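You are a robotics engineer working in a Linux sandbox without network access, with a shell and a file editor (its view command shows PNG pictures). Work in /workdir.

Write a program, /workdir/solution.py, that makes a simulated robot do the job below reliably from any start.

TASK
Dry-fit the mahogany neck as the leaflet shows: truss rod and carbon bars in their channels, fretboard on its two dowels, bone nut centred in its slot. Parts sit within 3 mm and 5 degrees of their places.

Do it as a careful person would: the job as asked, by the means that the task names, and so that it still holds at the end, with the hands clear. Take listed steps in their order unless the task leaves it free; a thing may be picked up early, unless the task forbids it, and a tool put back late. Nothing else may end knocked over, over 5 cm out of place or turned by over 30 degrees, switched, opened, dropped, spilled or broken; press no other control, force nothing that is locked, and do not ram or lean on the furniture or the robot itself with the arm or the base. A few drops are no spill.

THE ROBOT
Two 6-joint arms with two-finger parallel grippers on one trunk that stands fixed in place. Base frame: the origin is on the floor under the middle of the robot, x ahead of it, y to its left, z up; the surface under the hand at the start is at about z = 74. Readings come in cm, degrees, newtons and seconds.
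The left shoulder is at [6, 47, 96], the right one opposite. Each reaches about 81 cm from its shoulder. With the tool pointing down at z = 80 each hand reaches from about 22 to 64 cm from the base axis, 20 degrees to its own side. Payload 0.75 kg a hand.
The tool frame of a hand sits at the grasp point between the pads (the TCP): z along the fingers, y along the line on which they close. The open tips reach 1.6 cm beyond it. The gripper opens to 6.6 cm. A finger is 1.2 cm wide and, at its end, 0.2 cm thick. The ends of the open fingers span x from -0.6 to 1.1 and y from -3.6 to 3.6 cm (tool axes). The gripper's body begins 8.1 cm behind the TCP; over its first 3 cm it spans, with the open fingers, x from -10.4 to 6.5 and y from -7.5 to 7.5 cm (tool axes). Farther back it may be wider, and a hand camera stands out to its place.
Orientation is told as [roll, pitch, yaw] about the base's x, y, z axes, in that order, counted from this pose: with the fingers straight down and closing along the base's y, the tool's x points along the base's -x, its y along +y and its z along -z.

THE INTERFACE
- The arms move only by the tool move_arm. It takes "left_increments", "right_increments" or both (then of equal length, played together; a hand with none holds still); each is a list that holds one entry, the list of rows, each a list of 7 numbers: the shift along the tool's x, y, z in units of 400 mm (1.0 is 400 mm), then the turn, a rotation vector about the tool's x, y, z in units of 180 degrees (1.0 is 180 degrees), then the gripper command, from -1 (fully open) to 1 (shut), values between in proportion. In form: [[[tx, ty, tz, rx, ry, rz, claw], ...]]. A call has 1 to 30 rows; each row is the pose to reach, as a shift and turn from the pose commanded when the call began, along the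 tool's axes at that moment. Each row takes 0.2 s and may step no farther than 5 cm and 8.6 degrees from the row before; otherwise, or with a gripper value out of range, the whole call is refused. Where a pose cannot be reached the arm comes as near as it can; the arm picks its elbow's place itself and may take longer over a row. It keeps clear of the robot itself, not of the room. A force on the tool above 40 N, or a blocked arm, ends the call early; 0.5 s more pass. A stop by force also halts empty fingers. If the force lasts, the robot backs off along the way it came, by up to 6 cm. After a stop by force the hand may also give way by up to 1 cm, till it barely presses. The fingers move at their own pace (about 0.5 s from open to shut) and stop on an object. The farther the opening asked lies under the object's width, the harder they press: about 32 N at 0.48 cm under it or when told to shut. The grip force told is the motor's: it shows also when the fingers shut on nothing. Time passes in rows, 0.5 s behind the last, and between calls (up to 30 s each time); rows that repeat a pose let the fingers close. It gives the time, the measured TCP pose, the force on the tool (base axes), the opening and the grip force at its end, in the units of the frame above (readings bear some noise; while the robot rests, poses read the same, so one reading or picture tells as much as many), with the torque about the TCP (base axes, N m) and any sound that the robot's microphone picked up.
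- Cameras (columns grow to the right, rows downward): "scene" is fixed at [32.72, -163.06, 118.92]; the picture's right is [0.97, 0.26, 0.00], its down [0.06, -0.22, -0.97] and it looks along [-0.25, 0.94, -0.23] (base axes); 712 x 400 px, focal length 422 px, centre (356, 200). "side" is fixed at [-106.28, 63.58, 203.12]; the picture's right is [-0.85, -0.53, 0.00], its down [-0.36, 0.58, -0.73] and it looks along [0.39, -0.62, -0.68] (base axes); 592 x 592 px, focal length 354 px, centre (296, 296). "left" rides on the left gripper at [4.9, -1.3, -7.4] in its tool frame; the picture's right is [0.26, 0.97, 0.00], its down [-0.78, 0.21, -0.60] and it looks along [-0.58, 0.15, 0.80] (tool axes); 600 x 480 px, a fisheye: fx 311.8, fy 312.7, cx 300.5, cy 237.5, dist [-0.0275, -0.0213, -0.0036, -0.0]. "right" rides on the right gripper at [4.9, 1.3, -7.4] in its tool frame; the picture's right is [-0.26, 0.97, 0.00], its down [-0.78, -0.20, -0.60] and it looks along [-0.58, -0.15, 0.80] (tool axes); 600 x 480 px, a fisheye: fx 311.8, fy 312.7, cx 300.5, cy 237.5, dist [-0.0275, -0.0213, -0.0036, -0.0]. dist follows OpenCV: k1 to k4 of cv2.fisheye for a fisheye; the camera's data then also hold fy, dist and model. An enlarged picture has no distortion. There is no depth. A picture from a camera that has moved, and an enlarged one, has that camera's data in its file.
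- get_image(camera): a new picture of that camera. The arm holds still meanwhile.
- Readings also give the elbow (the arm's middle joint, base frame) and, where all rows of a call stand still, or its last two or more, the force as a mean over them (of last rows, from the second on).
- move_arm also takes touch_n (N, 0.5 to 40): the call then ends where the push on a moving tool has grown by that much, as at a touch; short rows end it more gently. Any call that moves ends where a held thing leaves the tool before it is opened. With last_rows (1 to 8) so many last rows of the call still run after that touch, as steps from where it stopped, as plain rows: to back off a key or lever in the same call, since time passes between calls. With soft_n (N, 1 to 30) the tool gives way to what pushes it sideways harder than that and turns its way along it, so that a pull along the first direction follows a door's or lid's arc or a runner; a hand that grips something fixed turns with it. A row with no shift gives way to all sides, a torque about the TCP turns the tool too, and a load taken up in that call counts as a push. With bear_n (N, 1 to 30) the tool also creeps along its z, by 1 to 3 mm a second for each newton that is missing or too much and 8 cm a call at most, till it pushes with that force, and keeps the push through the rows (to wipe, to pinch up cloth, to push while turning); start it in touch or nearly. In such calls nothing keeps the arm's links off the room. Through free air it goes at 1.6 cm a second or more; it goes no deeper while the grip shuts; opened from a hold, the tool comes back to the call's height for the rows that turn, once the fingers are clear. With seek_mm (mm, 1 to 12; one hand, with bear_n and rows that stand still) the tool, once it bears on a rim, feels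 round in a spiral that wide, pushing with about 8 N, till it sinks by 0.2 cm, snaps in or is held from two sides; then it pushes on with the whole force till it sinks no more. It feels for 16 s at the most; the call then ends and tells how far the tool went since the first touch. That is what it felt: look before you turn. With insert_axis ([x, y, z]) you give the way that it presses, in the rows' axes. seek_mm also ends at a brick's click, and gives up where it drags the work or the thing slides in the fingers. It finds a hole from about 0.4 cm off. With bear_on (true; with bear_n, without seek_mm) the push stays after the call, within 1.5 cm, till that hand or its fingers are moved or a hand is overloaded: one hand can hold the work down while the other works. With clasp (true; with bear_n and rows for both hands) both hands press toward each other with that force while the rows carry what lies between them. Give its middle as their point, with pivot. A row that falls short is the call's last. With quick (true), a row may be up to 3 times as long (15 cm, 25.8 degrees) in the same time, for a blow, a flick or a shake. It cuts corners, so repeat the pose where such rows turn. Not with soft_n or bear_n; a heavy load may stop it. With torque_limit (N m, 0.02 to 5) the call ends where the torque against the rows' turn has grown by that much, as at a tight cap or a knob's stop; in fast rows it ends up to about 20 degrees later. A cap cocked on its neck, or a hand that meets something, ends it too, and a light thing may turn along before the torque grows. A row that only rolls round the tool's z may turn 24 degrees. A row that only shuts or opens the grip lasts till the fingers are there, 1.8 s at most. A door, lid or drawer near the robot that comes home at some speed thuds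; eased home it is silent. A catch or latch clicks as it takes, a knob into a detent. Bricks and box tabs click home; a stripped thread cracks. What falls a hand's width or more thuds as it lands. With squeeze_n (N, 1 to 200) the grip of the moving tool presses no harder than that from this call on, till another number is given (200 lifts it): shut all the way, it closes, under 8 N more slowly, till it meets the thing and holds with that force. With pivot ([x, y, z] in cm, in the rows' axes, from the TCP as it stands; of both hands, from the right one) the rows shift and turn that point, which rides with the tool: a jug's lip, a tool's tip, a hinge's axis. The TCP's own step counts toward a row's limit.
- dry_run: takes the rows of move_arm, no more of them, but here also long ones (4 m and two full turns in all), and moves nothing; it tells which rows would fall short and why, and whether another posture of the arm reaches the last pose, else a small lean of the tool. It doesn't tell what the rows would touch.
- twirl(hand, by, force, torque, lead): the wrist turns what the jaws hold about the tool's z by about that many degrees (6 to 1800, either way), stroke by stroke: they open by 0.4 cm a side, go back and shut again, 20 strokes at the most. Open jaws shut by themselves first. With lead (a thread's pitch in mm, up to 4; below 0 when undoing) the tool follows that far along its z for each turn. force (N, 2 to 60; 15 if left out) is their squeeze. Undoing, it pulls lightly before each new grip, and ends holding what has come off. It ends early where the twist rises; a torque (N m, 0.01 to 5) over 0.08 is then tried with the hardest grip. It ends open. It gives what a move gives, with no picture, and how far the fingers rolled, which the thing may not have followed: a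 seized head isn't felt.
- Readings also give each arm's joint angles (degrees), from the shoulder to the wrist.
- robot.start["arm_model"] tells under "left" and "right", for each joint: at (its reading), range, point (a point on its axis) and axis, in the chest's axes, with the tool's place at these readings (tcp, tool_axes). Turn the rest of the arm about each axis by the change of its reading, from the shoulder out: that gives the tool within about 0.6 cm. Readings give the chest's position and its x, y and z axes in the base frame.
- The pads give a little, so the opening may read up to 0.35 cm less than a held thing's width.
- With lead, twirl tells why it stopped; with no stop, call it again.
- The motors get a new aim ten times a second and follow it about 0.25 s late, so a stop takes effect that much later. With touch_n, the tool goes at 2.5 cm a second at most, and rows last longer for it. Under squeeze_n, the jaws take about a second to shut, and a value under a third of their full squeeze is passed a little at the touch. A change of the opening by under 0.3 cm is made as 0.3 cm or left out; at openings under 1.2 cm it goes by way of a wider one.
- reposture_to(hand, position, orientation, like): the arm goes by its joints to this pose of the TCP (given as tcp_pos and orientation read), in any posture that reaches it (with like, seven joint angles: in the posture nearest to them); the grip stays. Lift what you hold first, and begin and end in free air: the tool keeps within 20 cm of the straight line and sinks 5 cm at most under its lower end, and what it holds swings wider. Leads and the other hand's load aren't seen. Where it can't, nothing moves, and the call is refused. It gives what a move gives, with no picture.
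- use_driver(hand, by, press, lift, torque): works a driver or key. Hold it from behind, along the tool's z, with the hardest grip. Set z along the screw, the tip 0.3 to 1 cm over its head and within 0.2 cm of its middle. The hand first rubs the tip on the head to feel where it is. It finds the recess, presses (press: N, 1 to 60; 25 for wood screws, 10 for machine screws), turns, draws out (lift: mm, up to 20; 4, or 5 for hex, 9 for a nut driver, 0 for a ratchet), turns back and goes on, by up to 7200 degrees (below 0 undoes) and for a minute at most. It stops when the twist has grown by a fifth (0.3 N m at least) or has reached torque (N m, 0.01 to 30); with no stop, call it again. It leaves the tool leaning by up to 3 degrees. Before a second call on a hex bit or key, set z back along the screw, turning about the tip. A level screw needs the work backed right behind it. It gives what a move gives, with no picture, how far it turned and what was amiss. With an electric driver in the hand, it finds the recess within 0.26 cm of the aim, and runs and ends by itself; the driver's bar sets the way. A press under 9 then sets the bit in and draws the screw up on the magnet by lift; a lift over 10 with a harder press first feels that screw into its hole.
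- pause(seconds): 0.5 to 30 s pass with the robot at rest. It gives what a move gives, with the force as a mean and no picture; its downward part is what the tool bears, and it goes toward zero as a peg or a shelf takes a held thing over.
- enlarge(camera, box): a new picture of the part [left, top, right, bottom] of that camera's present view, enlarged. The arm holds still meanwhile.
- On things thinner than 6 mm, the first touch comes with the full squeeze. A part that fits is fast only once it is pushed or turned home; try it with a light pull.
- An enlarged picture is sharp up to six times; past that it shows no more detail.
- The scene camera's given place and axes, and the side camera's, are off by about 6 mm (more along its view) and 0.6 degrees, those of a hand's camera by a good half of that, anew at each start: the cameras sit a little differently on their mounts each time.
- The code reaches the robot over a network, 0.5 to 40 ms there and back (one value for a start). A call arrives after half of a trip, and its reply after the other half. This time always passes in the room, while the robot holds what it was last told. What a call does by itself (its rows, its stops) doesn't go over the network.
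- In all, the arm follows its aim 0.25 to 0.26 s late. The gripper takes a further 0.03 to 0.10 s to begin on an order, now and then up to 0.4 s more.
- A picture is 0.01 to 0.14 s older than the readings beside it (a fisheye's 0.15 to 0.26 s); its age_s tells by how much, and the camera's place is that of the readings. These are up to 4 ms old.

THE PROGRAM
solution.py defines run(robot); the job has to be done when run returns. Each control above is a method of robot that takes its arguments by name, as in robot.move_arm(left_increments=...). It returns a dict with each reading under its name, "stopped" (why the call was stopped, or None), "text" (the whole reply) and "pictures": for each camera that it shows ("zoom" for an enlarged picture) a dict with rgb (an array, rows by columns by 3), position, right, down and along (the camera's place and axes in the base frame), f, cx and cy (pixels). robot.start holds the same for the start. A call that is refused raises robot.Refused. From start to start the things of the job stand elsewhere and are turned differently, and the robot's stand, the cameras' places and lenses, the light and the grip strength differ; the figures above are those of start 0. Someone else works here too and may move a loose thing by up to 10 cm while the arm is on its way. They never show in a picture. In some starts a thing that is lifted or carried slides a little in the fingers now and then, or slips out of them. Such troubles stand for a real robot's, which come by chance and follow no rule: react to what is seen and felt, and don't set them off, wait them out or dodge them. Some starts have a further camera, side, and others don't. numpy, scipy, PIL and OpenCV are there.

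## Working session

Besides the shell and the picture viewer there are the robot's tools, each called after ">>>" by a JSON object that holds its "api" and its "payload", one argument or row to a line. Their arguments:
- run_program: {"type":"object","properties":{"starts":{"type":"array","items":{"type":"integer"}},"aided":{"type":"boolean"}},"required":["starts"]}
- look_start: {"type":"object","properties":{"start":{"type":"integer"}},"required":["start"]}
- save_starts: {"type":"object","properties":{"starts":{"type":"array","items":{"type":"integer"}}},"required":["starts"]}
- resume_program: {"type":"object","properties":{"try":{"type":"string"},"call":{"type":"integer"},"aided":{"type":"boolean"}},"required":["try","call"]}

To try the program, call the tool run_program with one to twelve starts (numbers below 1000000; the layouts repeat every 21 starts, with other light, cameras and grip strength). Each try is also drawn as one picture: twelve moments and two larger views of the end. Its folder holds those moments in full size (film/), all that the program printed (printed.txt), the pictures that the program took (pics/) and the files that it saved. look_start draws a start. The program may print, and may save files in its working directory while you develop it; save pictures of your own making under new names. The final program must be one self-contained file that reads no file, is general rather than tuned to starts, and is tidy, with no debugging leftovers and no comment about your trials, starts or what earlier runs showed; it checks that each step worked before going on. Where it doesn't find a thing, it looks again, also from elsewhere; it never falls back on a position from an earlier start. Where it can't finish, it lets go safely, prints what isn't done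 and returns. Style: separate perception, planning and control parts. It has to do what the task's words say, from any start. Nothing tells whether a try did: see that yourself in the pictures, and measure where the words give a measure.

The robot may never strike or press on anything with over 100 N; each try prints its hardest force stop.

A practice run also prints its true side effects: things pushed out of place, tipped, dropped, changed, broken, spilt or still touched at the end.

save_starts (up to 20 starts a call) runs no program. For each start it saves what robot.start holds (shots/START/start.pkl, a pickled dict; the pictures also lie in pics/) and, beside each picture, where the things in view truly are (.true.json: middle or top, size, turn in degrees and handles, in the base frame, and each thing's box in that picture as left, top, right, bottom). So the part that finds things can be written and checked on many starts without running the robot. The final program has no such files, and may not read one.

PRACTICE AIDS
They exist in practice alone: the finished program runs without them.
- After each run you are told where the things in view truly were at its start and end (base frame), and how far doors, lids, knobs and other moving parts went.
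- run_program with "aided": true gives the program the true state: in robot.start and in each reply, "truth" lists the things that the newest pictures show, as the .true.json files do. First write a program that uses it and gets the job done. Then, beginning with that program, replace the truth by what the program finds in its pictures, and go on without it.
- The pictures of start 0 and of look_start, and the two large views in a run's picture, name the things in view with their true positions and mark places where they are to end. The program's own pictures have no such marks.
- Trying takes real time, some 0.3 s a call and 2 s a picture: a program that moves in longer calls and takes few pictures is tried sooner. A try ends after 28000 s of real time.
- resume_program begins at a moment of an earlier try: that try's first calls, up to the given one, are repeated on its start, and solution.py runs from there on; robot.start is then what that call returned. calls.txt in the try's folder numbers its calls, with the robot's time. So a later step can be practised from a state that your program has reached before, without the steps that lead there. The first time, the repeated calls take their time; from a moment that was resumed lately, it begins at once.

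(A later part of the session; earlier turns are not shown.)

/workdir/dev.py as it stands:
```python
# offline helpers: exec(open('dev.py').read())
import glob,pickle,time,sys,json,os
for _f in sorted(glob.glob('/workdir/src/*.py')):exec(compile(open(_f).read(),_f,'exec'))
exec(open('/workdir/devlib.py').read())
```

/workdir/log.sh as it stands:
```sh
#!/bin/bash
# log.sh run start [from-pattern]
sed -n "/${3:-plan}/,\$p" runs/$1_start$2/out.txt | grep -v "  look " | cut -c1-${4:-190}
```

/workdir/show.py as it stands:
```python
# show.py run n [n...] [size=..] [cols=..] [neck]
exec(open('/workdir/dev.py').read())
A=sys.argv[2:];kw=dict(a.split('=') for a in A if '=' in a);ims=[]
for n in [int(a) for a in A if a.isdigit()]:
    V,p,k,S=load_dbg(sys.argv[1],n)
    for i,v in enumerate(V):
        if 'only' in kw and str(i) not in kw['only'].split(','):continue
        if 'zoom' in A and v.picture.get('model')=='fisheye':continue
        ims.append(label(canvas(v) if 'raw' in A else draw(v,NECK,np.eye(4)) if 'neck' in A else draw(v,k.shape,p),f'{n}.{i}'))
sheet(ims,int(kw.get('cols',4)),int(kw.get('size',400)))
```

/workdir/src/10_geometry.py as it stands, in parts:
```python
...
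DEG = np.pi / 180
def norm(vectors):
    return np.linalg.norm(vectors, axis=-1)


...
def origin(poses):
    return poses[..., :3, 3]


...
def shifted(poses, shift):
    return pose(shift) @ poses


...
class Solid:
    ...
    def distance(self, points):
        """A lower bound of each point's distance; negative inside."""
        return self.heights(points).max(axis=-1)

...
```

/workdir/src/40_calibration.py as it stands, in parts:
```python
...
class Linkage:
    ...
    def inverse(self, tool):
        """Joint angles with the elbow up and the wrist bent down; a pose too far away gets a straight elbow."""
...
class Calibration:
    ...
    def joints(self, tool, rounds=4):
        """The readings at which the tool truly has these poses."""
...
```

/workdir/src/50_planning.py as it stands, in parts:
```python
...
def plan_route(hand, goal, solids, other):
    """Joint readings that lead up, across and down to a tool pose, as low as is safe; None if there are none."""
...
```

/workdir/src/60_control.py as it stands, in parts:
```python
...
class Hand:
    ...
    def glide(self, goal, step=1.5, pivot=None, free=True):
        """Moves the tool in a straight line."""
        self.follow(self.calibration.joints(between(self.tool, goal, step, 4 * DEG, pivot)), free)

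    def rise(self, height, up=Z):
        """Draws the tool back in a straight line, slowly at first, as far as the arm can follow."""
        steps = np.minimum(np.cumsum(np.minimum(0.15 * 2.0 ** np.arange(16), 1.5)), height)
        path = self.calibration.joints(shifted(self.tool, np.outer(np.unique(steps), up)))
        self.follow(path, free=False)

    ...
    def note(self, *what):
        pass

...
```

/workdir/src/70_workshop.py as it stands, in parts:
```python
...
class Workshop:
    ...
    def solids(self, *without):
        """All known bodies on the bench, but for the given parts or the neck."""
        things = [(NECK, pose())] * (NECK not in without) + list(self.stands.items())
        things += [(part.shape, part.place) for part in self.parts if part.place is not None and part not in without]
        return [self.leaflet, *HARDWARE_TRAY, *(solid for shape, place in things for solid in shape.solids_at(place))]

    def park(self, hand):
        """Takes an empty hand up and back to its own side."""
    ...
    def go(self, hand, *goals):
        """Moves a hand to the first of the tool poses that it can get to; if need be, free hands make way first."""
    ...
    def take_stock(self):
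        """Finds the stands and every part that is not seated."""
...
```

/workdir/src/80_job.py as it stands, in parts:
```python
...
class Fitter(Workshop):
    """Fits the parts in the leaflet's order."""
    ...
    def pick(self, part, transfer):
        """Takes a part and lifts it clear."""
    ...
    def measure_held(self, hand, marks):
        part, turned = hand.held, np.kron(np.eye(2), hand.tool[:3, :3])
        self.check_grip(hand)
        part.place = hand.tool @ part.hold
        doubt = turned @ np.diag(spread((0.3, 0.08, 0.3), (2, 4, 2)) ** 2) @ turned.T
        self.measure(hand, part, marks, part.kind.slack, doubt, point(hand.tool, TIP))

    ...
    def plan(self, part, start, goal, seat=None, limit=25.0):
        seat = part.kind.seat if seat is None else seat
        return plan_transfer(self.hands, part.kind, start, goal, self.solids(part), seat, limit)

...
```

>>> {"api": "run_program", "payload": {
  "starts": [13,3]
}}

```text
start 13: the program ran to its end; ended at 3993 s after 2663 calls; force stops 0; side effects: none; picture: runs/021_start13/film.png
truly, at the start (base frame, cm): blue truss rod middle [33.5, -13.0, 75.8], turned -90.0 degrees; carbon bar middle [25.1, -13.0, 75.7], turned -90.0 degrees; carbon bar middle [29.3, -13.0, 75.7], turned -90.0 degrees; dotted fretboard middle [54.7, -10.6, 75.7], turned -90.0 degrees; black dowel middle [34.4, 10.6, 74.9], turned -82.0 degrees; black dowel middle [36.1, -6.3, 74.9], turned 133.0 degrees; bone top nut middle [50.1, -4.8, 74.6], turned 116.0 degrees; dowel block middle [29.5, 19.0, 75.0], turned -90.0 degrees; mahogany neck middle [43.0, -5.4, 76.0], turned -90.0 degrees; rod rest middle [29.3, -13.0, 74.8], turned -90.0 degrees; gold speed knob middle [33.5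, -47.3, 76.5], turned 90.0 degrees; thumbwheel post middle [39.3, -47.5, 76.5], turned 90.0 degrees; gold speed knob middle [27.7, -47.3, 76.5], turned 90.0 degrees; tailpiece stud middle [44.5, -47.5, 76.3], turned 90.0 degrees; fretboard rest middle [54.7, -10.6, 74.7], turned -90.0 degrees; cream switch tip middle [33.5, -52.5, 77.0], turned 90.0 degrees
truly, at the end (base frame, cm): blue truss rod middle [43.0, -15.8, 76.6], turned -90.0 degrees; carbon bar middle [44.2, -13.9, 76.7], turned -90.0 degrees; carbon bar middle [41.8, -13.9, 76.7], turned -90.0 degrees; dotted fretboard middle [54.7, -10.6, 75.7], turned -90.0 degrees; black dowel middle [34.0, 11.5, 74.3], turned -158.0 degrees; black dowel middle [36.8, -6.4, 74.9], turned 137.0 degrees; bone top nut middle [50.1, -4.8, 74.6], turned 116.0 degrees; gold speed knob middle [27.7, -47.3, 76.5], turned 90.0 degrees; gold speed knob middle [33.5, -47.3, 76.5], turned 90.0 degrees; gold speed knob middle [27.7, -52.5, 76.5], turned 90.0 degrees; cream switch tip middle [33.5, -52.5, 77.0], turned 90.0 degrees; brown pickup box right lid wing middle [28.2, 50.7, 74.1], turned to 0.0 degrees (shut 90.0, open 0.0); thumbwheel post middle [39.3, -47.5, 76.5], turned 90.0 degrees; brown pickup box lid flap middle [39.5, 41.2, 74.1], turned to 0.0 degrees (shut 90.0, open 0.0); gold speed knob middle [27.7, -57.7, 76.5], turned 90.0 degrees; thumbwheel post middle [39.3, -52.5, 76.5], turned 90.0 degrees
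truly, parts that move: brown pickup box right lid wing turns from 90 (shut) to 0 (open) degrees: 0 at the start, 0 to 0 on the way, 0 at the end; brown pickup box lid flap turns from 90 (shut) to 0 (open) degrees: 0 at the start, 0 to 0 on the way, 0 at the end; brown pickup box lid turns from 90 (shut) to 0 (open) degrees: 0 at the start, 0 to 0 on the way, 0 at the end; brown pickup box right back ear turns from 90 (shut) to 0 (open) degrees: 0 at the start, 0 to 0 on the way, 0 at the end; brown pickup box back wall turns from 90 (shut) to 0 (open) degrees: -0 at the start, -0 to -0 on the way, -0 at the end; brown pickup box left lid wing turns from 90 (shut) to 0 (open) degrees: 0 at the start, 0 to 0 on the way, 0 at the end

start 3: the program ran to its end; ended at 3789 s after 2675 calls; force stops 1, the hardest at 41 N; side effects: none; picture: runs/021_start3/film.png
truly, at the start (base frame, cm): blue truss rod middle [37.6, -26.8, 75.8], turned -83.0 degrees; carbon bar middle [29.3, -27.8, 75.7], turned -83.0 degrees; carbon bar middle [33.5, -27.3, 75.7], turned -83.0 degrees; dotted fretboard middle [60.4, -31.2, 75.7], turned -87.0 degrees; black dowel middle [53.9, -1.7, 74.9], turned -90.0 degrees; black dowel middle [41.4, 2.2, 74.9], turned 89.0 degrees; bone top nut middle [29.3, 12.9, 74.6], turned 49.0 degrees; dowel block middle [34.5, 4.0, 75.0], turned -90.0 degrees; rod rest middle [33.5, -27.3, 74.8], turned -83.0 degrees; mahogany neck middle [48.0, -20.4, 76.0], turned -90.0 degrees; brown pickup box lid flap middle [44.5, 26.2, 74.1], turned to 0.0 degrees (shut 90.0, open 0.0); fretboard rest middle [60.4, -31.2, 74.7], turned -87.0 degrees; gold speed knob middle [38.5, -62.3, 76.5], turned 90.0 degrees; gold speed knob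 middle [32.7, -62.3, 76.5], turned 90.0 degrees; thumbwheel post middle [44.3, -62.5, 76.5], turned 90.0 degrees; brown pickup box right lid wing middle [33.3, 35.7, 74.1], turned to 0.0 degrees (shut 90.0, open 0.0)
truly, at the end (base frame, cm): blue truss rod middle [48.0, -30.8, 76.6], turned -90.0 degrees; carbon bar middle [46.9, -29.0, 76.7], turned -90.0 degrees; carbon bar middle [49.2, -29.0, 76.7], turned -90.0 degrees; dotted fretboard middle [60.4, -31.2, 75.7], turned -87.0 degrees; black dowel middle [37.2, -58.4, 74.3], turned -139.0 degrees; black dowel middle [40.5, 2.0, 74.3], turned 106.0 degrees; bone top nut middle [29.3, 12.9, 74.6], turned 49.0 degrees; brown pickup box right lid wing middle [33.3, 35.7, 74.1], turned to 0.0 degrees (shut 90.0, open 0.0); brown pickup box right back ear middle [32.2, 46.4, 74.1], turned to 0.0 degrees (shut 90.0, open 0.0); rod rest middle [33.6, -27.3, 74.8], turned -84.0 degrees; brown pickup box right side middle [32.2, 57.2, 74.1], turned to 0.0 degrees (shut 90.0, open 0.0); brown pickup box lid middle [44.5, 36.0, 74.1], turned to 0.0 degrees (shut 90.0, open 0.0); brown pickup box back wall middle [44.5, 46.3, 74.1], turned to -0.0 degrees (shut 90.0, open 0.0); gold speed knob middle [32.7, -62.3, 76.5], turned 90.0 degrees; brown pickup box lid flap middle [44.5, 26.2, 74.1], turned to 0.0 degrees (shut 90.0, open 0.0); gold speed knob middle [38.5, -62.3, 76.5], turned 90.0 degrees
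truly, parts that move: brown pickup box lid flap turns from 90 (shut) to 0 (open) degrees: 0 at the start, 0 to 0 on the way, 0 at the end; brown pickup box right lid wing turns from 90 (shut) to 0 (open) degrees: 0 at the start, 0 to 0 on the way, 0 at the end; brown pickup box right back ear turns from 90 (shut) to 0 (open) degrees: 0 at the start, 0 to 0 on the way, 0 at the end; brown pickup box right side turns from 90 (shut) to 0 (open) degrees: 0 at the start, 0 to 0 on the way, 0 at the end; brown pickup box lid turns from 90 (shut) to 0 (open) degrees: 0 at the start, 0 to 0 on the way, 0 at the end; brown pickup box back wall turns from 90 (shut) to 0 (open) degrees: -0 at the start, -0 to -0 on the way, -0 at the end; brown pickup box left lid wing turns from 90 (shut) to 0 (open) degrees: 0 at the start, 0 to 0 on the way, 0 at the end; brown pickup box left back ear turns from 90 (shut) to 0 (open) degrees: 0 at the start, 0 to 0 on the way, 0 at the end
```

```bash
cd /workdir; ./log.sh 021 13 plan 175 | head -90
```

```text
[ 44  180s] plan truss rod right cost 0.30 tip [ 0.    0.   -0.02] z [ 0.  0. -1.] y [-1.  0.  0.] w 0.60 q [ 51.  34.  97.  -2.  50. -37.] [ 41.  40.  84.  -2.  57. -47.] to 
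[ 48  200s] measure truss rod sup 1.00/901 x 0.00/0 (-9.53 -7.62 1.86) y-0.0 p0.0 r0.0 d [-0.01  0.   -0.03 -0.03 -0.12 -0.06] drift [0.05, 0.06] w 1.61
      land 14/-11 31/13 17/7 10/7      land 8/12 16/7 15/-11 19/-7 13/-13 11/0
[ 49  212s] gripped 0.53 24N
[ 53  230s] measure truss rod sup 0.98/349 x 0.96/23 (-0.23 -11.14 5.44) y-0.1 p-2.9 r1.5 d [ 0.11  0.05  0.03  0.01  0.63 -0.11] drift [0.05, 0.06] w 0.53
      land 27/-70 8/-24
[ 57  247s] measure truss rod sup 0.90/417 x 1.00/27 (-0.09 -10.77 4.73) y0.1 p-1.9 r-1.2 d [-0.11 -0.08 -0.13  0.06 -0.83 -0.  ] drift [0.19, 0.09] w 0.53
      land 12/-33 14/-9 12/-18 5/13
[ 58  253s] hover [[0.03, 0.05, 0.21], [-0.02, 0.04, 0.02]]
[ 62  269s] measure truss rod sup 0.94/328 x 0.80/20 (-0.06 -10.79 3.82) y-0.3 p-2.4 r-1.9 d [-0.07 -0.13 -0.08 -0.16 -0.3  -0.21] drift [0.15, 0.08] w 0.53
[ 63  270s] OFFSETS [[0.06, -0.33, 0.29], [-0.13, -0.29, 1.93]]
[ 67  295s] measure truss rod sup 0.90/213 x 0.42/19 (-0.03 -10.17 3.18) y-0.1 p-1.7 r-1.5 d [-0.03  0.11 -0.04  0.96  0.42  0.3 ] drift [0.11, 0.11] w 0.53
[ 68  295s] OFFSETS [[0.02, 0.3, -0.11], [-0.05, 0.32, 1.09]]
[ 72  317s] measure truss rod sup 0.92/208 x 0.95/19 (-0.01 -10.36 3.17) y-0.0 p-1.5 r-1.3 d [-0.03 -0.29 -0.01  0.23  0.28  0.05] drift [0.11, 0.11] w 0.53
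[ 73  317s] OFFSETS [[0.01, 0.12, -0.06], [-0.02, 0.13, 1.01]]
[ 77  335s] measure truss rod sup 0.95/130 x 0.83/12 (-0.05 -10.40 2.67) y-0.1 p-0.1 r-0.0 d [-0.05  0.1   0.02 -0.14 -0.03 -0.14] drift [0.36, 0.09] w 1.64
[ 78  335s] OFFSETS [[-0.0, 0.1, -0.03], [-0.1, 0.1, 0.07]]
[ 79  336s] plan carbon bar right cost 0.49 tip [ 0.    0.   -0.04] z [ 0.  0. -1.] y [-1.  0.  0.] w 0.50 q [ 61.  29. 110.  -2.  43. -27.] [ 42.  44.  76.  -2.  61. -46.] to
[ 83  353s] measure carbon bar sup 0.88/1021 x 0.94/16 (-17.89 -7.65 1.67) y0.1 p0.1 r0.0 d [ 0.03 -0.08 -0.02  0.12  0.05  0.03] drift [0.12, 0.07] w 1.64
      land 7/2 43/6 12/-1 17/13 10/4      land 6/5 7/-5 1/7 8/3
[ 84  365s] gripped 0.40 24N
[ 88  385s] measure carbon bar sup 0.93/390 x 0.82/28 (0.91 -9.08 5.27) y-0.0 p-2.9 r1.2 d [ 0.05  0.01 -0.02 -0.19  0.47  0.15] drift [0.05, 0.07] w 0.40
      land 23/-63 9/20 12/10 14/15 18/-12
[ 92  407s] measure carbon bar sup 0.84/353 x 0.87/23 (1.13 -8.88 4.42) y0.3 p-2.3 r-0.1 d [-0.12 -0.05 -0.2   0.08 -0.01  0.  ] drift [0.16, 0.07] w 0.40
      land 11/-15 18/-19 11/17 10/-17 11/13 6/11 7/7 9/-12 9/9 17/23 5/-13 11/-23 10/-20 9/-5
[ 93  433s] hover [[0.03, 0.04, 0.2], [0.09, 0.03, 0.11]]
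[ 97  453s] measure carbon bar sup 0.90/354 x 1.00/18 (1.13 -8.86 3.37) y-0.1 p-1.4 r1.2 d [-0.07 -0.06 -0.27  0.92  1.45 -0.19] drift [0.16, 0.1] w 0.40
[ 98  453s] OFFSETS [[0.0, -0.31, 0.12], [-0.05, -0.29, 1.02]]
[102  480s] measure carbon bar sup 0.86/269 x 1.00/12 (1.20 -8.46 3.24) y0.0 p-1.2 r1.3 d [-0.1   0.   -0.01  0.39  0.13  0.38] drift [0.06, 0.08] w 0.40
[103  480s] OFFSETS [[0.04, 0.1, 0.05], [0.05, 0.11, 0.83]]
[107  499s] measure carbon bar sup 0.94/186 x 0.73/15 (1.15 -8.50 2.85) y-0.0 p-0.2 r1.4 d [ 0.    0.06  0.05 -0.2   1.41 -0.02] drift [0.42, 0.09] w 1.49
[108  499s] OFFSETS [[0.0, 0.06, -0.02], [-0.01, 0.06, 0.11]]
[109  499s] plan carbon bar right cost 0.52 tip [ 0.    0.   -0.04] z [ 0.  0. -1.] y [-1.  0.  0.] w 0.50 q [ 56.  31. 104.  -2.  46. -32.] [ 43.  41.  82.  -2.  58. -44.] to
[113  517s] measure carbon bar sup 1.00/925 x 1.00/4 (-13.75 -7.69 1.76) y0.0 p0.0 r-0.0 d [-0.02 -0.12  0.01 -0.08  0.08 -0.07] drift [0.19, 0.07] w 1.49
      land 6/8 45/6 4/1      land 2/12 5/-8 2/2
[114  524s] gripped 0.40 24N
[118  539s] measure carbon bar sup 0.93/412 x 0.72/32 (-1.36 -8.93 5.27) y0.1 p-2.9 r0.7 d [ 0.01  0.09 -0.11 -0.11  0.21 -0.09] drift [0.09, 0.09] w 0.40
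      land 27/-63 38/17 18/16
[122  557s] measure carbon bar sup 0.92/355 x 0.96/24 (-1.42 -8.96 4.24) y-0.3 p-2.5 r-0.4 d [-0.19 -0.1  -0.17 -0.12 -0.4   0.05] drift [0.15, 0.08] w 0.40
      land 36/11 7/-22 8/-4 9/-9 4/3 4/-10
[123  565s] hover [[0.03, 0.04, 0.25], [0.03, 0.03, 0.23]]
[127  584s] measure carbon bar sup 0.87/360 x 0.94/18 (-1.21 -8.84 3.59) y-0.4 p-1.9 r-0.1 d [-0.08 -0.07 -0.14  0.56  0.7  -0.35] drift [0.14, 0.08] w 0.40
[128  584s] OFFSETS [[0.05, -0.29, 0.18], [-0.17, -0.27, 1.4]]
[132  611s] measure carbon bar sup 0.80/264 x 1.00/8 (-1.16 -8.47 3.26) y0.0 p-1.4 r-0.4 d [-0.04 -0.07  0.03  0.75 -0.2   0.52] drift [0.1, 0.1] w 0.40
[133  611s] OFFSETS [[-0.02, 0.08, 0.02], [0.01, 0.1, 0.91]]
[137  634s] measure carbon bar sup 0.94/270 x 0.78/18 (-1.15 -8.50 2.86) y-0.0 p-0.2 r-0.2 d [-0.    0.06  0.06 -0.2  -0.23 -0.01] drift [0.4, 0.08] w 1.49
[138  634s] OFFSETS [[0.01, 0.06, -0.0], [-0.0, 0.06, 0.12]]
[139  635s] plan dowel right cost 0.19 tip [0.  0.  0.3] z [ 0.  0. -1.] y [1. 0. 0.] w 0.61 q [  54.   44.   80.   -2.   56. -124.] [ 18.  28. 106.  -2.  47.  20.] to (1.25 -
[143  650s] measure dowel sup 0.76/88 x 0.88/48 (-6.94 -1.01 0.85) y-89.3 p-0.3 r-0.0 d [-0.02 -0.13 -0.05 -0.96  0.99  0.19] drift [0.12, 0.08] w 1.49
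      land 5/-1 21/-25 20/-21 17/-4 8/-9      land 6/-3
[144  658s] gripped 0.47 24N
[148  687s] measure dowel sup 0.79/42 x 0.88/25 (1.03 -28.87 5.63) y89.6 p-6.2 r-1.1 d [-0.05 -0.16  0.03  0.22 -6.35 -0.44] drift [0.06, 0.04] w 0.47
      land 11/-42 59/-25 7/-8
[152  707s] measure dowel sup 0.73/45 x 0.83/30 (1.10 -29.16 4.35) y89.8 p1.2 r-0.0 d [-0.21  0.03 -0.08 -0.28  1.74  0.17] drift [0.13, 0.01] w 0.47
      land 16/-20 11/-1 8/3 7/-7 14/-4 8/-3 8/0 10/3 3/-4
[153  721s] hover [[-0.0, 0.01, 0.19], [0.03, 0.01, 0.19]]
[157  738s] measure dowel sup 0.79/19 x 0.91/11 (1.28 -29.17 3.35) y89.8 p-0.8 r0.0 d [ 0.04  0.02 -0.09 -0.13 -1.84  0.04] drift [0.05, 0.03] w 0.47
Setback: the dowel is not where it should be.
[161  763s] measure dowel sup 0.81/47 x 0.81/32 (-6.68 -1.50 2.52) y-89.5 p2.2 r-0.4 d [-0.17 -0.25 -0.36  0.12 -2.06  0.  ] drift [0.19, 0.08] w 0.47
      land 9/-28 42/-6 23/-25 20/-18 10/-12
[178  890s]   cand fretboard 1.77 q0.95/2694 (11.75 -5.20 1.62) y0.4 p0.2 r1.2
[179  890s] found fretboard (11.75 -5.20 1.62) y0.4 p0.2 r1.2
[180  897s]   cand nut 1.80 q0.93/130 (7.14 0.56 0.58) y26.4 p0.4 r-0.7
[183  921s] inspect nut sup 0.94/113 x 0.85/41 (7.05 0.54 0.68) y26.0 p-0.6 r0.0 d  drift [] w 6.60
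[184  921s] found nut (7.05 0.54 0.68) y26.0 p-0.6 r0.0
[185  923s]   cand dowel 1.33 q1.00/39 (12.97 -6.38 1.12) y-0.0 p-0.2 r-0.6
[188  935s] inspect dowel sup 1.00/12 x 1.00/12 (12.97 -6.39 1.04) y-0.0 p-0.9 r-0.9 d  drift [] w 6.60
[189  935s]   cand dowel 1.33 q0.88/112 (-8.63 16.05 0.92) y20.5 p0.3 r-0.1
[192  949s] inspect dowel sup 0.91/56 x 0.88/24 (-8.63 16.01 0.88) y21.8 p-0.4 r-0.2 d  drift [] w 6.60
[193  949s] found dowel (-8.63 16.01 0.88) y21.8 p-0.4 r-0.2
[194  950s]   cand dowel 1.33 q1.00/39 (12.97 -6.38 1.12) y-0.0 p-0.2 r-0.6
[197  965s] inspect dowel sup 1.00/13 x 1.00/13 (12.97 -6.40 1.03) y-0.0 p-1.1 r-0.6 d  drift [] w 6.60
[198  965s]   cand dowel 1.21 q1.00/38 (12.91 3.75 1.22) y20.0 p-1.1 r0.4
[201  975s] inspect dowel sup 1.00/12 x 1.00/12 (12.86 3.77 1.06) y20.0 p-0.8 r0.6 d  drift [] w 6.60
[202  975s]   cand dowel 0.96 q0.66/142 (-6.77 -0.87 1.04) y-88.7 p2.7 r0.7
[205  984s] inspect dowel sup 0.96/56 x 0.92/24 (-6.82 -0.85 0.92) y-89.0 p0.5 r0.8 d  drift [] w 6.60
[206  984s] found dowel (-6.82 -0.85 0.92) y-89.0 p0.5 r0.8
[207  985s] plan dowel right cost 0.19 tip [0.  0.  0.3] z [ 0.  0. -1.] y [1. 0. 0.] w 0.61 q [  54.   45.   79.   -2.   56. -125.] [ 18.  28. 106.  -2.  47.  21.] to (1.25 -
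[211 1000s] measure dowel sup 0.74/90 x 0.77/48 (-6.83 -0.93 0.88) y-88.8 p-0.3 r0.1 d [-0.01 -0.08 -0.05 -0.8   0.79  0.22] drift [0.06, 0.09] w 1.64
      land 20/-7 52/-27 13/-5 6/-7      land 1/6 4/-12 6/-5
[212 1009s] gripped 0.47 24N
[216 1037s] measure dowel sup 0.65/49 x 0.72/29 (0.90 -29.04 5.55) y89.9 p-5.3 r-0.3 d [-0.2  -0.08 -0.04 -0.08 -5.47 -0.21] drift [0.07, 0.01] w 0.47
      land 17/-28 43/-23 21/-6 14/-9 12/-5
[220 1062s] measure dowel sup 0.72/47 x 0.76/29 (1.16 -29.15 4.32) y89.8 p2.4 r-1.0 d [-0.2   0.04 -0.08  0.5   2.76 -0.03] drift [0.13, 0.03] w 0.47
      land 13/-17 11/-7 7/6 20/-8 14/-4 11/2 10/-3
[221 1074s] hover [[0.03, 0.0, 0.18], [0.1, -0.03, 0.18]]
[225 1089s] measure dowel sup 0.84/19 x 0.91/11 (1.29 -29.16 3.43) y89.7 p-0.4 r-0.9 d [-0.03  0.07 -0.6  -0.2  -2.57  0.02] drift [0.11, 0.04] w 0.47
Setback: the dowel is not where it should be.
[229 1112s] measure dowel sup 0.87/45 x 0.84/31 (-6.61 -1.37 2.57) y-89.1 p0.1 r0.1 d [-0.17 -0.22 -0.34  0.58  0.19 -0.01] drift [0.23, 0.12] w 0.47
      land 23/-27 20/-20 25/-18 18/-18 5/-13
```

```bash
cd /workdir; ./log.sh 021 3 plan 175 | grep -E "plan|OFFS|Setb|HALT|gripped|found dow|measure dowel" | cut -c1-150 | head -75; grep -n HALT runs/021_start3/out.txt | cut -c1-500
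```

```text
[ 46  178s] plan truss rod right cost 0.31 tip [ 0.    0.   -0.02] z [ 0.  0. -1.] y [-1.  0.  0.] w 0.60 q [ 31.  26. 113.   3.  42. -63.] [ 20.  35.
[ 51  207s] gripped 0.55 24N
[ 65  276s] OFFSETS [[0.04, -0.15, 0.36], [-0.1, -0.12, 2.12]]
[ 70  297s] OFFSETS [[0.01, 0.18, 0.0], [0.06, 0.19, 1.23]]
[ 75  310s] OFFSETS [[0.03, -0.14, -0.1], [-0.09, -0.12, 0.94]]
[ 81  331s] OFFSETS [[-0.02, -0.02, 0.03], [-0.04, -0.02, 0.1]]
[ 82  332s] plan carbon bar right cost 0.58 tip [ 0.    0.   -0.04] z [ 0.  0. -1.] y [-1.  0.  0.] w 0.50 q [ 35.  22. 122.   3.  36. -60.] [ 22.  38
[ 87  353s] gripped 0.39 24N
[101  424s] OFFSETS [[0.02, -0.08, 0.0], [-0.01, -0.06, 1.14]]
[106  446s] OFFSETS [[0.08, 0.08, -0.04], [0.04, 0.1, 1.11]]
[111  468s] OFFSETS [[0.1, 0.15, -0.02], [0.05, 0.17, 1.08]]
[121  510s] OFFSETS [[0.05, -0.15, 0.34], [-0.04, -0.14, 1.17]]
[126  534s] OFFSETS [[0.07, -0.15, 0.33], [0.05, -0.15, 0.59]]
[131  560s] OFFSETS [[0.03, -0.04, 0.32], [0.11, -0.04, 0.66]]
[141  623s] OFFSETS [[0.1, 0.08, -0.05], [0.05, 0.1, 1.06]]
[146  651s] OFFSETS [[0.1, 0.08, -0.06], [0.05, 0.09, 1.08]]
[151  673s] OFFSETS [[0.1, 0.02, -0.02], [0.06, 0.04, 1.04]]
[161  723s] OFFSETS [[0.04, -0.0, 0.17], [-0.04, 0.0, 0.86]]
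[166  745s] OFFSETS [[0.09, 0.0, 0.19], [0.05, 0.01, 0.84]]
[171  760s] OFFSETS [[0.03, -0.09, 0.05], [0.03, -0.09, 0.04]]
[172  760s] plan carbon bar right cost 0.65 tip [ 0.    0.   -0.04] z [ 0.  0. -1.] y [-1.  0.  0.] w 0.50 q [ 38.  18. 130.   4.  33. -56.] [ 23.  35
[177  795s] gripped 0.39 24N
[191  866s] OFFSETS [[-0.05, -0.13, 0.06], [0.1, -0.1, 1.32]]
[196  895s] OFFSETS [[0.07, 0.17, -0.04], [0.05, 0.19, 1.11]]
[201  920s] OFFSETS [[0.08, 0.21, -0.04], [0.05, 0.23, 1.11]]
[211  982s] OFFSETS [[0.09, -0.19, 0.05], [0.05, -0.17, 1.02]]
[216 1010s] OFFSETS [[0.09, -0.26, 0.04], [0.06, -0.24, 1.02]]
[221 1034s] OFFSETS [[0.09, 0.08, -0.03], [0.06, 0.1, 1.11]]
[239 1141s] OFFSETS [[0.03, -0.03, 0.49], [0.08, -0.03, 0.61]]
[249 1202s] OFFSETS [[0.1, -0.04, 0.8], [-0.08, -0.04, 0.91]]
[259 1261s] OFFSETS [[0.07, -0.09, 0.0], [0.09, -0.08, 0.93]]
[264 1284s] OFFSETS [[0.07, -0.01, -0.02], [0.07, 0.0, 0.96]]
[269 1301s] OFFSETS [[0.03, -0.07, 0.04], [0.05, -0.07, -0.05]]
[270 1301s] plan dowel right cost 0.59 tip [ 0.   -0.24  0.39] z [ 0.   -0.34 -0.94] y [1. 0. 0.] w 0.61 q [55. 53. 64. -6. 45. 22.] [  4.  33.  99. -
[274 1320s] measure dowel sup 0.73/90 x 0.54/48 (-6.65 22.63 0.86) y133.1 p-0.6 r0.2 d [-0.04 -0.04  0.    1.21  0.13  2.79] drift [0.14, 0.11] w 1.48
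[275 1330s] gripped 0.47 24N
[279 1354s] measure dowel sup 0.79/52 x 0.79/34 (0.79 -28.82 5.49) y-0.1 p-3.8 r0.9 d [-0.37  0.12 -0.05 -4.77  1.41 -0.05] drift [0.16, 0.1] w 0.47
[283 1374s] measure dowel sup 0.84/55 x 0.81/37 (1.08 -29.11 4.12) y0.4 p-0.2 r-0.2 d [-0.07  0.11 -0.11 -0.84 -0.6   0.37] drift [0.13, 0.09] w 0.47
[288 1403s] measure dowel sup 0.91/22 x 0.93/14 (1.23 -29.23 3.36) y0.5 p-2.6 r-1.4 d [-0.04  0.01 -0.15 -2.28 -0.79 -0.03] drift [0.11, 0.1] w 0.47
Setback: the dowel is not where it should be.
[292 1429s] measure dowel sup 0.88/50 x 0.94/31 (-6.68 22.31 2.24) y133.2 p-0.4 r1.1 d [-0.06 -0.2  -0.2  -0.08 -0.22 -0.14] drift [0.15, 0.09] w 0.47
[319 1563s] found dowel (-6.64 22.65 0.86) y38.8 p-1.0 r0.2
[324 1577s] found dowel (5.89 18.70 0.88) y3.7 p-0.0 r0.1
[325 1577s] plan dowel right cost 0.60 tip [ 0.   -0.24  0.39] z [ 0.   -0.34 -0.94] y [1. 0. 0.] w 0.61 q [ 50.  54.  61.  15.  49. -33.] [  4.  34. 
[329 1593s] measure dowel sup 0.77/90 x 0.55/42 (-6.63 22.65 0.84) y168.5 p-0.4 r0.4 d [ 0.01 -0.   -0.02  1.22  0.03 -0.22] drift [0.13, 0.14] w 1.64
[330 1608s] gripped 0.00 18N
Setback: the dowel is not in the fingers.
[358 1729s] found dowel (5.89 18.71 0.87) y24.1 p0.2 r-0.1
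[363 1741s] found dowel None
[364 1741s] plan dowel right cost 1.25 tip [ 0.   -0.22  0.43] z [ 0.   -0.5  -0.87] y [1. 0. 0.] w 0.61 q [44. 58. 56. -5. 37. 17.] [ -18.   36.   98
[368 1757s] measure dowel sup 0.87/89 x 0.74/39 (5.91 18.71 0.88) y123.5 p-0.2 r0.4 d [ 0.02  0.    0.   -0.49 -0.35 -0.61] drift [0.13, 0.09] w 1.60
[369 1767s] gripped 0.47 24N
[373 1787s] measure dowel sup 0.78/49 x 0.73/33 (1.23 -29.00 5.60) y169.4 p0.4 r-0.2 d [ 0.28 -0.21  0.16 -0.72  0.24  0.13] drift [0.15, 0.14] w 0.47
[377 1805s] measure dowel sup 0.78/51 x 0.80/35 (1.30 -29.13 4.25) y169.9 p-10.1 r1.6 d [-0.01  0.05 -0.14  9.81 -2.36  0.37] drift [0.12, 0.12] w 0.4
[381 1822s] measure dowel sup 0.71/51 x 0.78/36 (1.26 -29.08 4.40) y170.1 p-2.0 r3.0 d [-0.01  0.11 -0.1   2.15 -0.94  0.49] drift [0.12, 0.1] w 0.47
[386 1849s] measure dowel sup 0.78/23 x 0.89/9 (1.28 -29.08 3.69) y169.8 p-0.7 r2.8 d [ 0.01  0.05 -0.31 -1.43  0.6  -0.39] drift [0.11, 0.11] w 0.47
Setback: the dowel is not where it should be.
[414 1978s] found dowel (-10.97 -37.82 0.86) y88.8 p19.4 r-33.4
[427 2011s] found dowel None
[428 2011s] plan dowel right cost 1.47 tip [0.   0.18 0.48] z [ 0.    0.71 -0.71] y [1. 0. 0.] w 0.61 q [-13.  31. 110. -12.  58. -91.] [ 16.  36. 108
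[432 2026s] measure dowel sup 0.68/80 x 0.62/48 (-10.82 -37.84 0.66) y162.5 p-36.4 r-34.3 d [ 0.15 -0.02 -0.2   7.56 15.67  9.13] drift [0.13, 0.11] w
[433 2091s] HALT right t: 2001.8 | left_tcp_pos: [35.69, -22.75, 91.49] | left_orientation: [-65.6, 48.2, 14.9] | left_ft_force: [0.4, -1.5, 0.1] | le
Setback: the right arm stopped: stopped in row 8 (right hand): the force on the tool passed its limit at 41 N (the readings are from after the stop); 
[469 2235s] found dowel (-10.85 -37.83 0.38) y153.5 p-45.6 r-33.3
[482 2278s] found dowel None
[483 2291s] plan dowel NONE
Setback: the dowel is out of reach.
[519 2443s] found dowel None
[532 2488s] found dowel None
Setback: the dowel was not found.
[572 2633s] found dowel None
[585 2663s] found dowel None
Setback: the dowel was not found.
[621 2805s] found dowel None
[634 2843s] found dowel None
472:[433 2091s] HALT right t: 2001.8 | left_tcp_pos: [35.69, -22.75, 91.49] | left_orientation: [-65.6, 48.2, 14.9] | left_ft_force: [0.4, -1.5, 0.1] | left_torque: [0.06, 0.05, 0.02] | left_grip_width: 6.59 | left_grasp_force: 0.0 | left_joint angles: [58.6, 66.1, 0.0, 34.9, 77.8, 34.6, 54.5] | left_elbow: [21.6, 21.49, 102.68] | right_tcp_pos: [37.89, -57.76, 76.47] | right_orientation: [35.0, -1.1, 97.3] | right_ft_force: [-0.4, -2.0, 5.1] | ri
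```

```bash
cd /workdir; sed -n '/^\[325/,/^\[331/p;/^\[364/p;/^\[386/,/^\[389/p' runs/021_start3/out.txt | cut -c1-230; python3 show.py 021_start3 329 288 zoom cols=3 size=400
```

```text
[325 1577s] plan dowel right cost 0.60 tip [ 0.   -0.24  0.39] z [ 0.   -0.34 -0.94] y [1. 0. 0.] w 0.61 q [ 50.  54.  61.  15.  49. -33.] [  4.  34.  98. -22.  54. 113.] to (1.25 -29.21 2.80) y-0.0
[326 1586s]   look left n2 sup 0.79/320 x 0.95/37 d [ 0.03 -0.11 -0.05  0.   -0.23  0.08] [0.16] eye [-26.  37.  14.]
[327 1591s]   look left n2 sup 0.89/423 x 0.92/74 d [-0.05 -0.03  0.13  0.14  0.07  0.05] [0.17] eye [-10.  54.  18.]
[328 1593s]   look right n2 sup 0.88/191 x 0.87/30 d [ 0.01 -0.04  0.02  0.03  0.13 -0.02] [0.15] eye [-9. 16. 11.]
[329 1593s] measure dowel sup 0.77/90 x 0.55/42 (-6.63 22.65 0.84) y168.5 p-0.4 r0.4 d [ 0.01 -0.   -0.02  1.22  0.03 -0.22] drift [0.13, 0.14] w 1.64
      land 5/-15 50/22 3/-14 1/1      land 13/16 17/10 5/15 6/-7 11/-17 12/-11 10/-12 4/-6 5/-3
[330 1608s] gripped 0.00 18N
Setback: the dowel is not in the fingers.
[331 1620s]   look right n3 sup 0.95/1132 x 0.88/64 d [-0.08  0.02 -0.   -0.06 -0.3  -0.02] [0.18] eye [ -1. -26.  27.]
[364 1741s] plan dowel right cost 1.25 tip [ 0.   -0.22  0.43] z [ 0.   -0.5  -0.87] y [1. 0. 0.] w 0.61 q [44. 58. 56. -5. 37. 17.] [ -18.   36.   98.   40.   57. -119.] to (1.25 -29.21 2.80) y170.0
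[386 1849s] measure dowel sup 0.78/23 x 0.89/9 (1.28 -29.08 3.69) y169.8 p-0.7 r2.8 d [ 0.01  0.05 -0.31 -1.43  0.6  -0.39] drift [0.11, 0.11] w 0.47
Setback: the dowel is not where it should be.
[387 1868s]   look right n3 sup 0.95/1056 x 0.89/64 d [-0.11  0.02 -0.02 -0.11 -0.3   0.01] [0.18] eye [ -1. -26.  26.]
[388 1872s]   look right n3 sup 0.91/350 x 0.61/41 d [-0.   -0.15 -0.14  0.17 -0.1   0.05] [0.18] eye [-12. -35.  25.]
[389 1875s]   look right n3 sup 0.93/501 x 0.67/6 d [ 0.03  0.   -0.08  0.09 -0.1   0.05] [0.18] eye [-20. -16.  26.]
```

View /workdir/v/a.png

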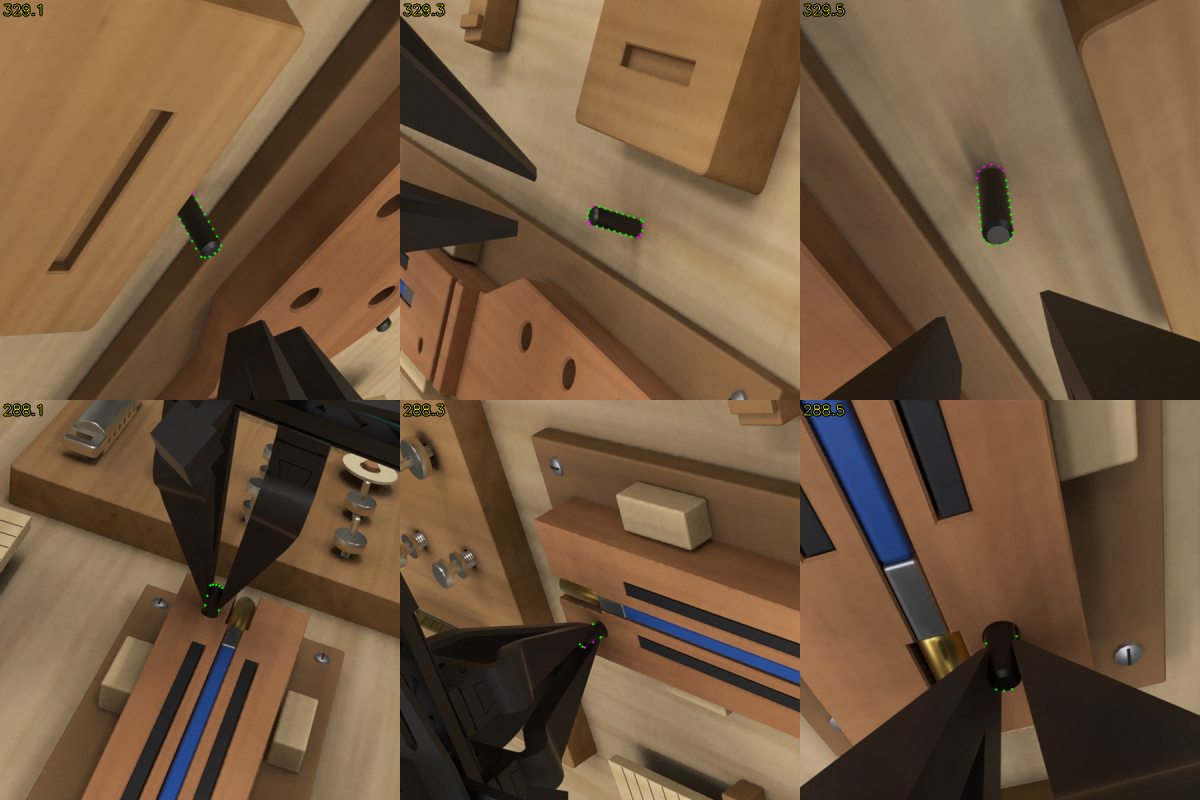

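```bash
cd /workdir; cat > exp/m1.py <<'EOF'
def _run(robot):
    F=Fitter(robot);F.take_stock()
    part=min((p for p in F.parts if p.kind is DOWEL_KIND),key=lambda p:norm(origin(p.place)-(5.9,18.7,1)))
    T=F.plan(part,part.place,DOWEL_KIND.goals[0]);F.note('plan',part,T)
    F.pick(part,T);h=T.hand
    F.go(h,shifted(T.goal,1.5*Z)@inverse(part.hold));F.measure_held(h,np.array(part.kind.marks))
    h.glide(shifted(T.goal,.9*Z)@inverse(part.hold));h.rise(1.5)
    goal=shifted(part.home,2*Z)@inverse(part.hold)
    global clearance
    c0=clearance
    def clearance(p,s):
        r=c0(p,s);print('clear',r,[round(float(x.distance(p.reshape(-1,3)).min()),1) for x in s[:4]]);return r
    print(plan_route(h,goal,F.solids(part),h.partner) is None, (h.calibration.joints(goal)/DEG).round())
    F.park(h.partner)
    print(plan_route(h,goal,F.solids(part),h.partner) is None)
EOF
python3 mock.py 3 exp/m1.py quiet | cut -c1-200; awk '$2>1690 && $2<1760' runs/021_start3/calls.txt | grep -n -B3 -A22 enlarge | tail -1; grep -c . runs/021_start3/calls.txt
```

```text
[  1    0s] plan dowel right cost 1.20 tip [ 0.   -0.22  0.43] z [ 0.   -0.5  -0.87] y [1. 0. 0.] w 0.61 q [ 46.  58.  56. -13.  37.  24.] [ -17.   35.  100.   37.   56. -121.] to (1.25 -29.21 2.80) y
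clear -0.2982348444115641 [1.0, 6.7, 7.1, 5.2]
clear 1.4429821227302324 [3.5, 7.5, 7.7, 6.6]
clear 2.5699240924941082 [5.0, 8.1, 8.5, 7.7]
clear 8.797563936366261 [7.1, 8.8, 9.6, 9.2]
clear 9.877578166715264 [10.3, 9.9, 10.7, 10.5]
clear 11.2926487177015 [14.5, 11.3, 13.5, 12.2]
True [ 46.  56.  56. -12.  39.  24.]
clear 3.0 [19.8, 29.6, 38.9, 40.4]
clear -0.2982348444115641 [1.0, 6.7, 7.1, 5.2]
clear 1.4429821227302324 [3.5, 7.5, 7.7, 6.6]
clear 2.5699240924941082 [5.0, 8.1, 8.5, 7.7]
False
[  1    1s] END
MOCK 3 calls 26 pics 12 t 69 seated [0, 0, 0, 0, 0, 0, 0]
55-1285 1757.3 s move_arm
2675
```

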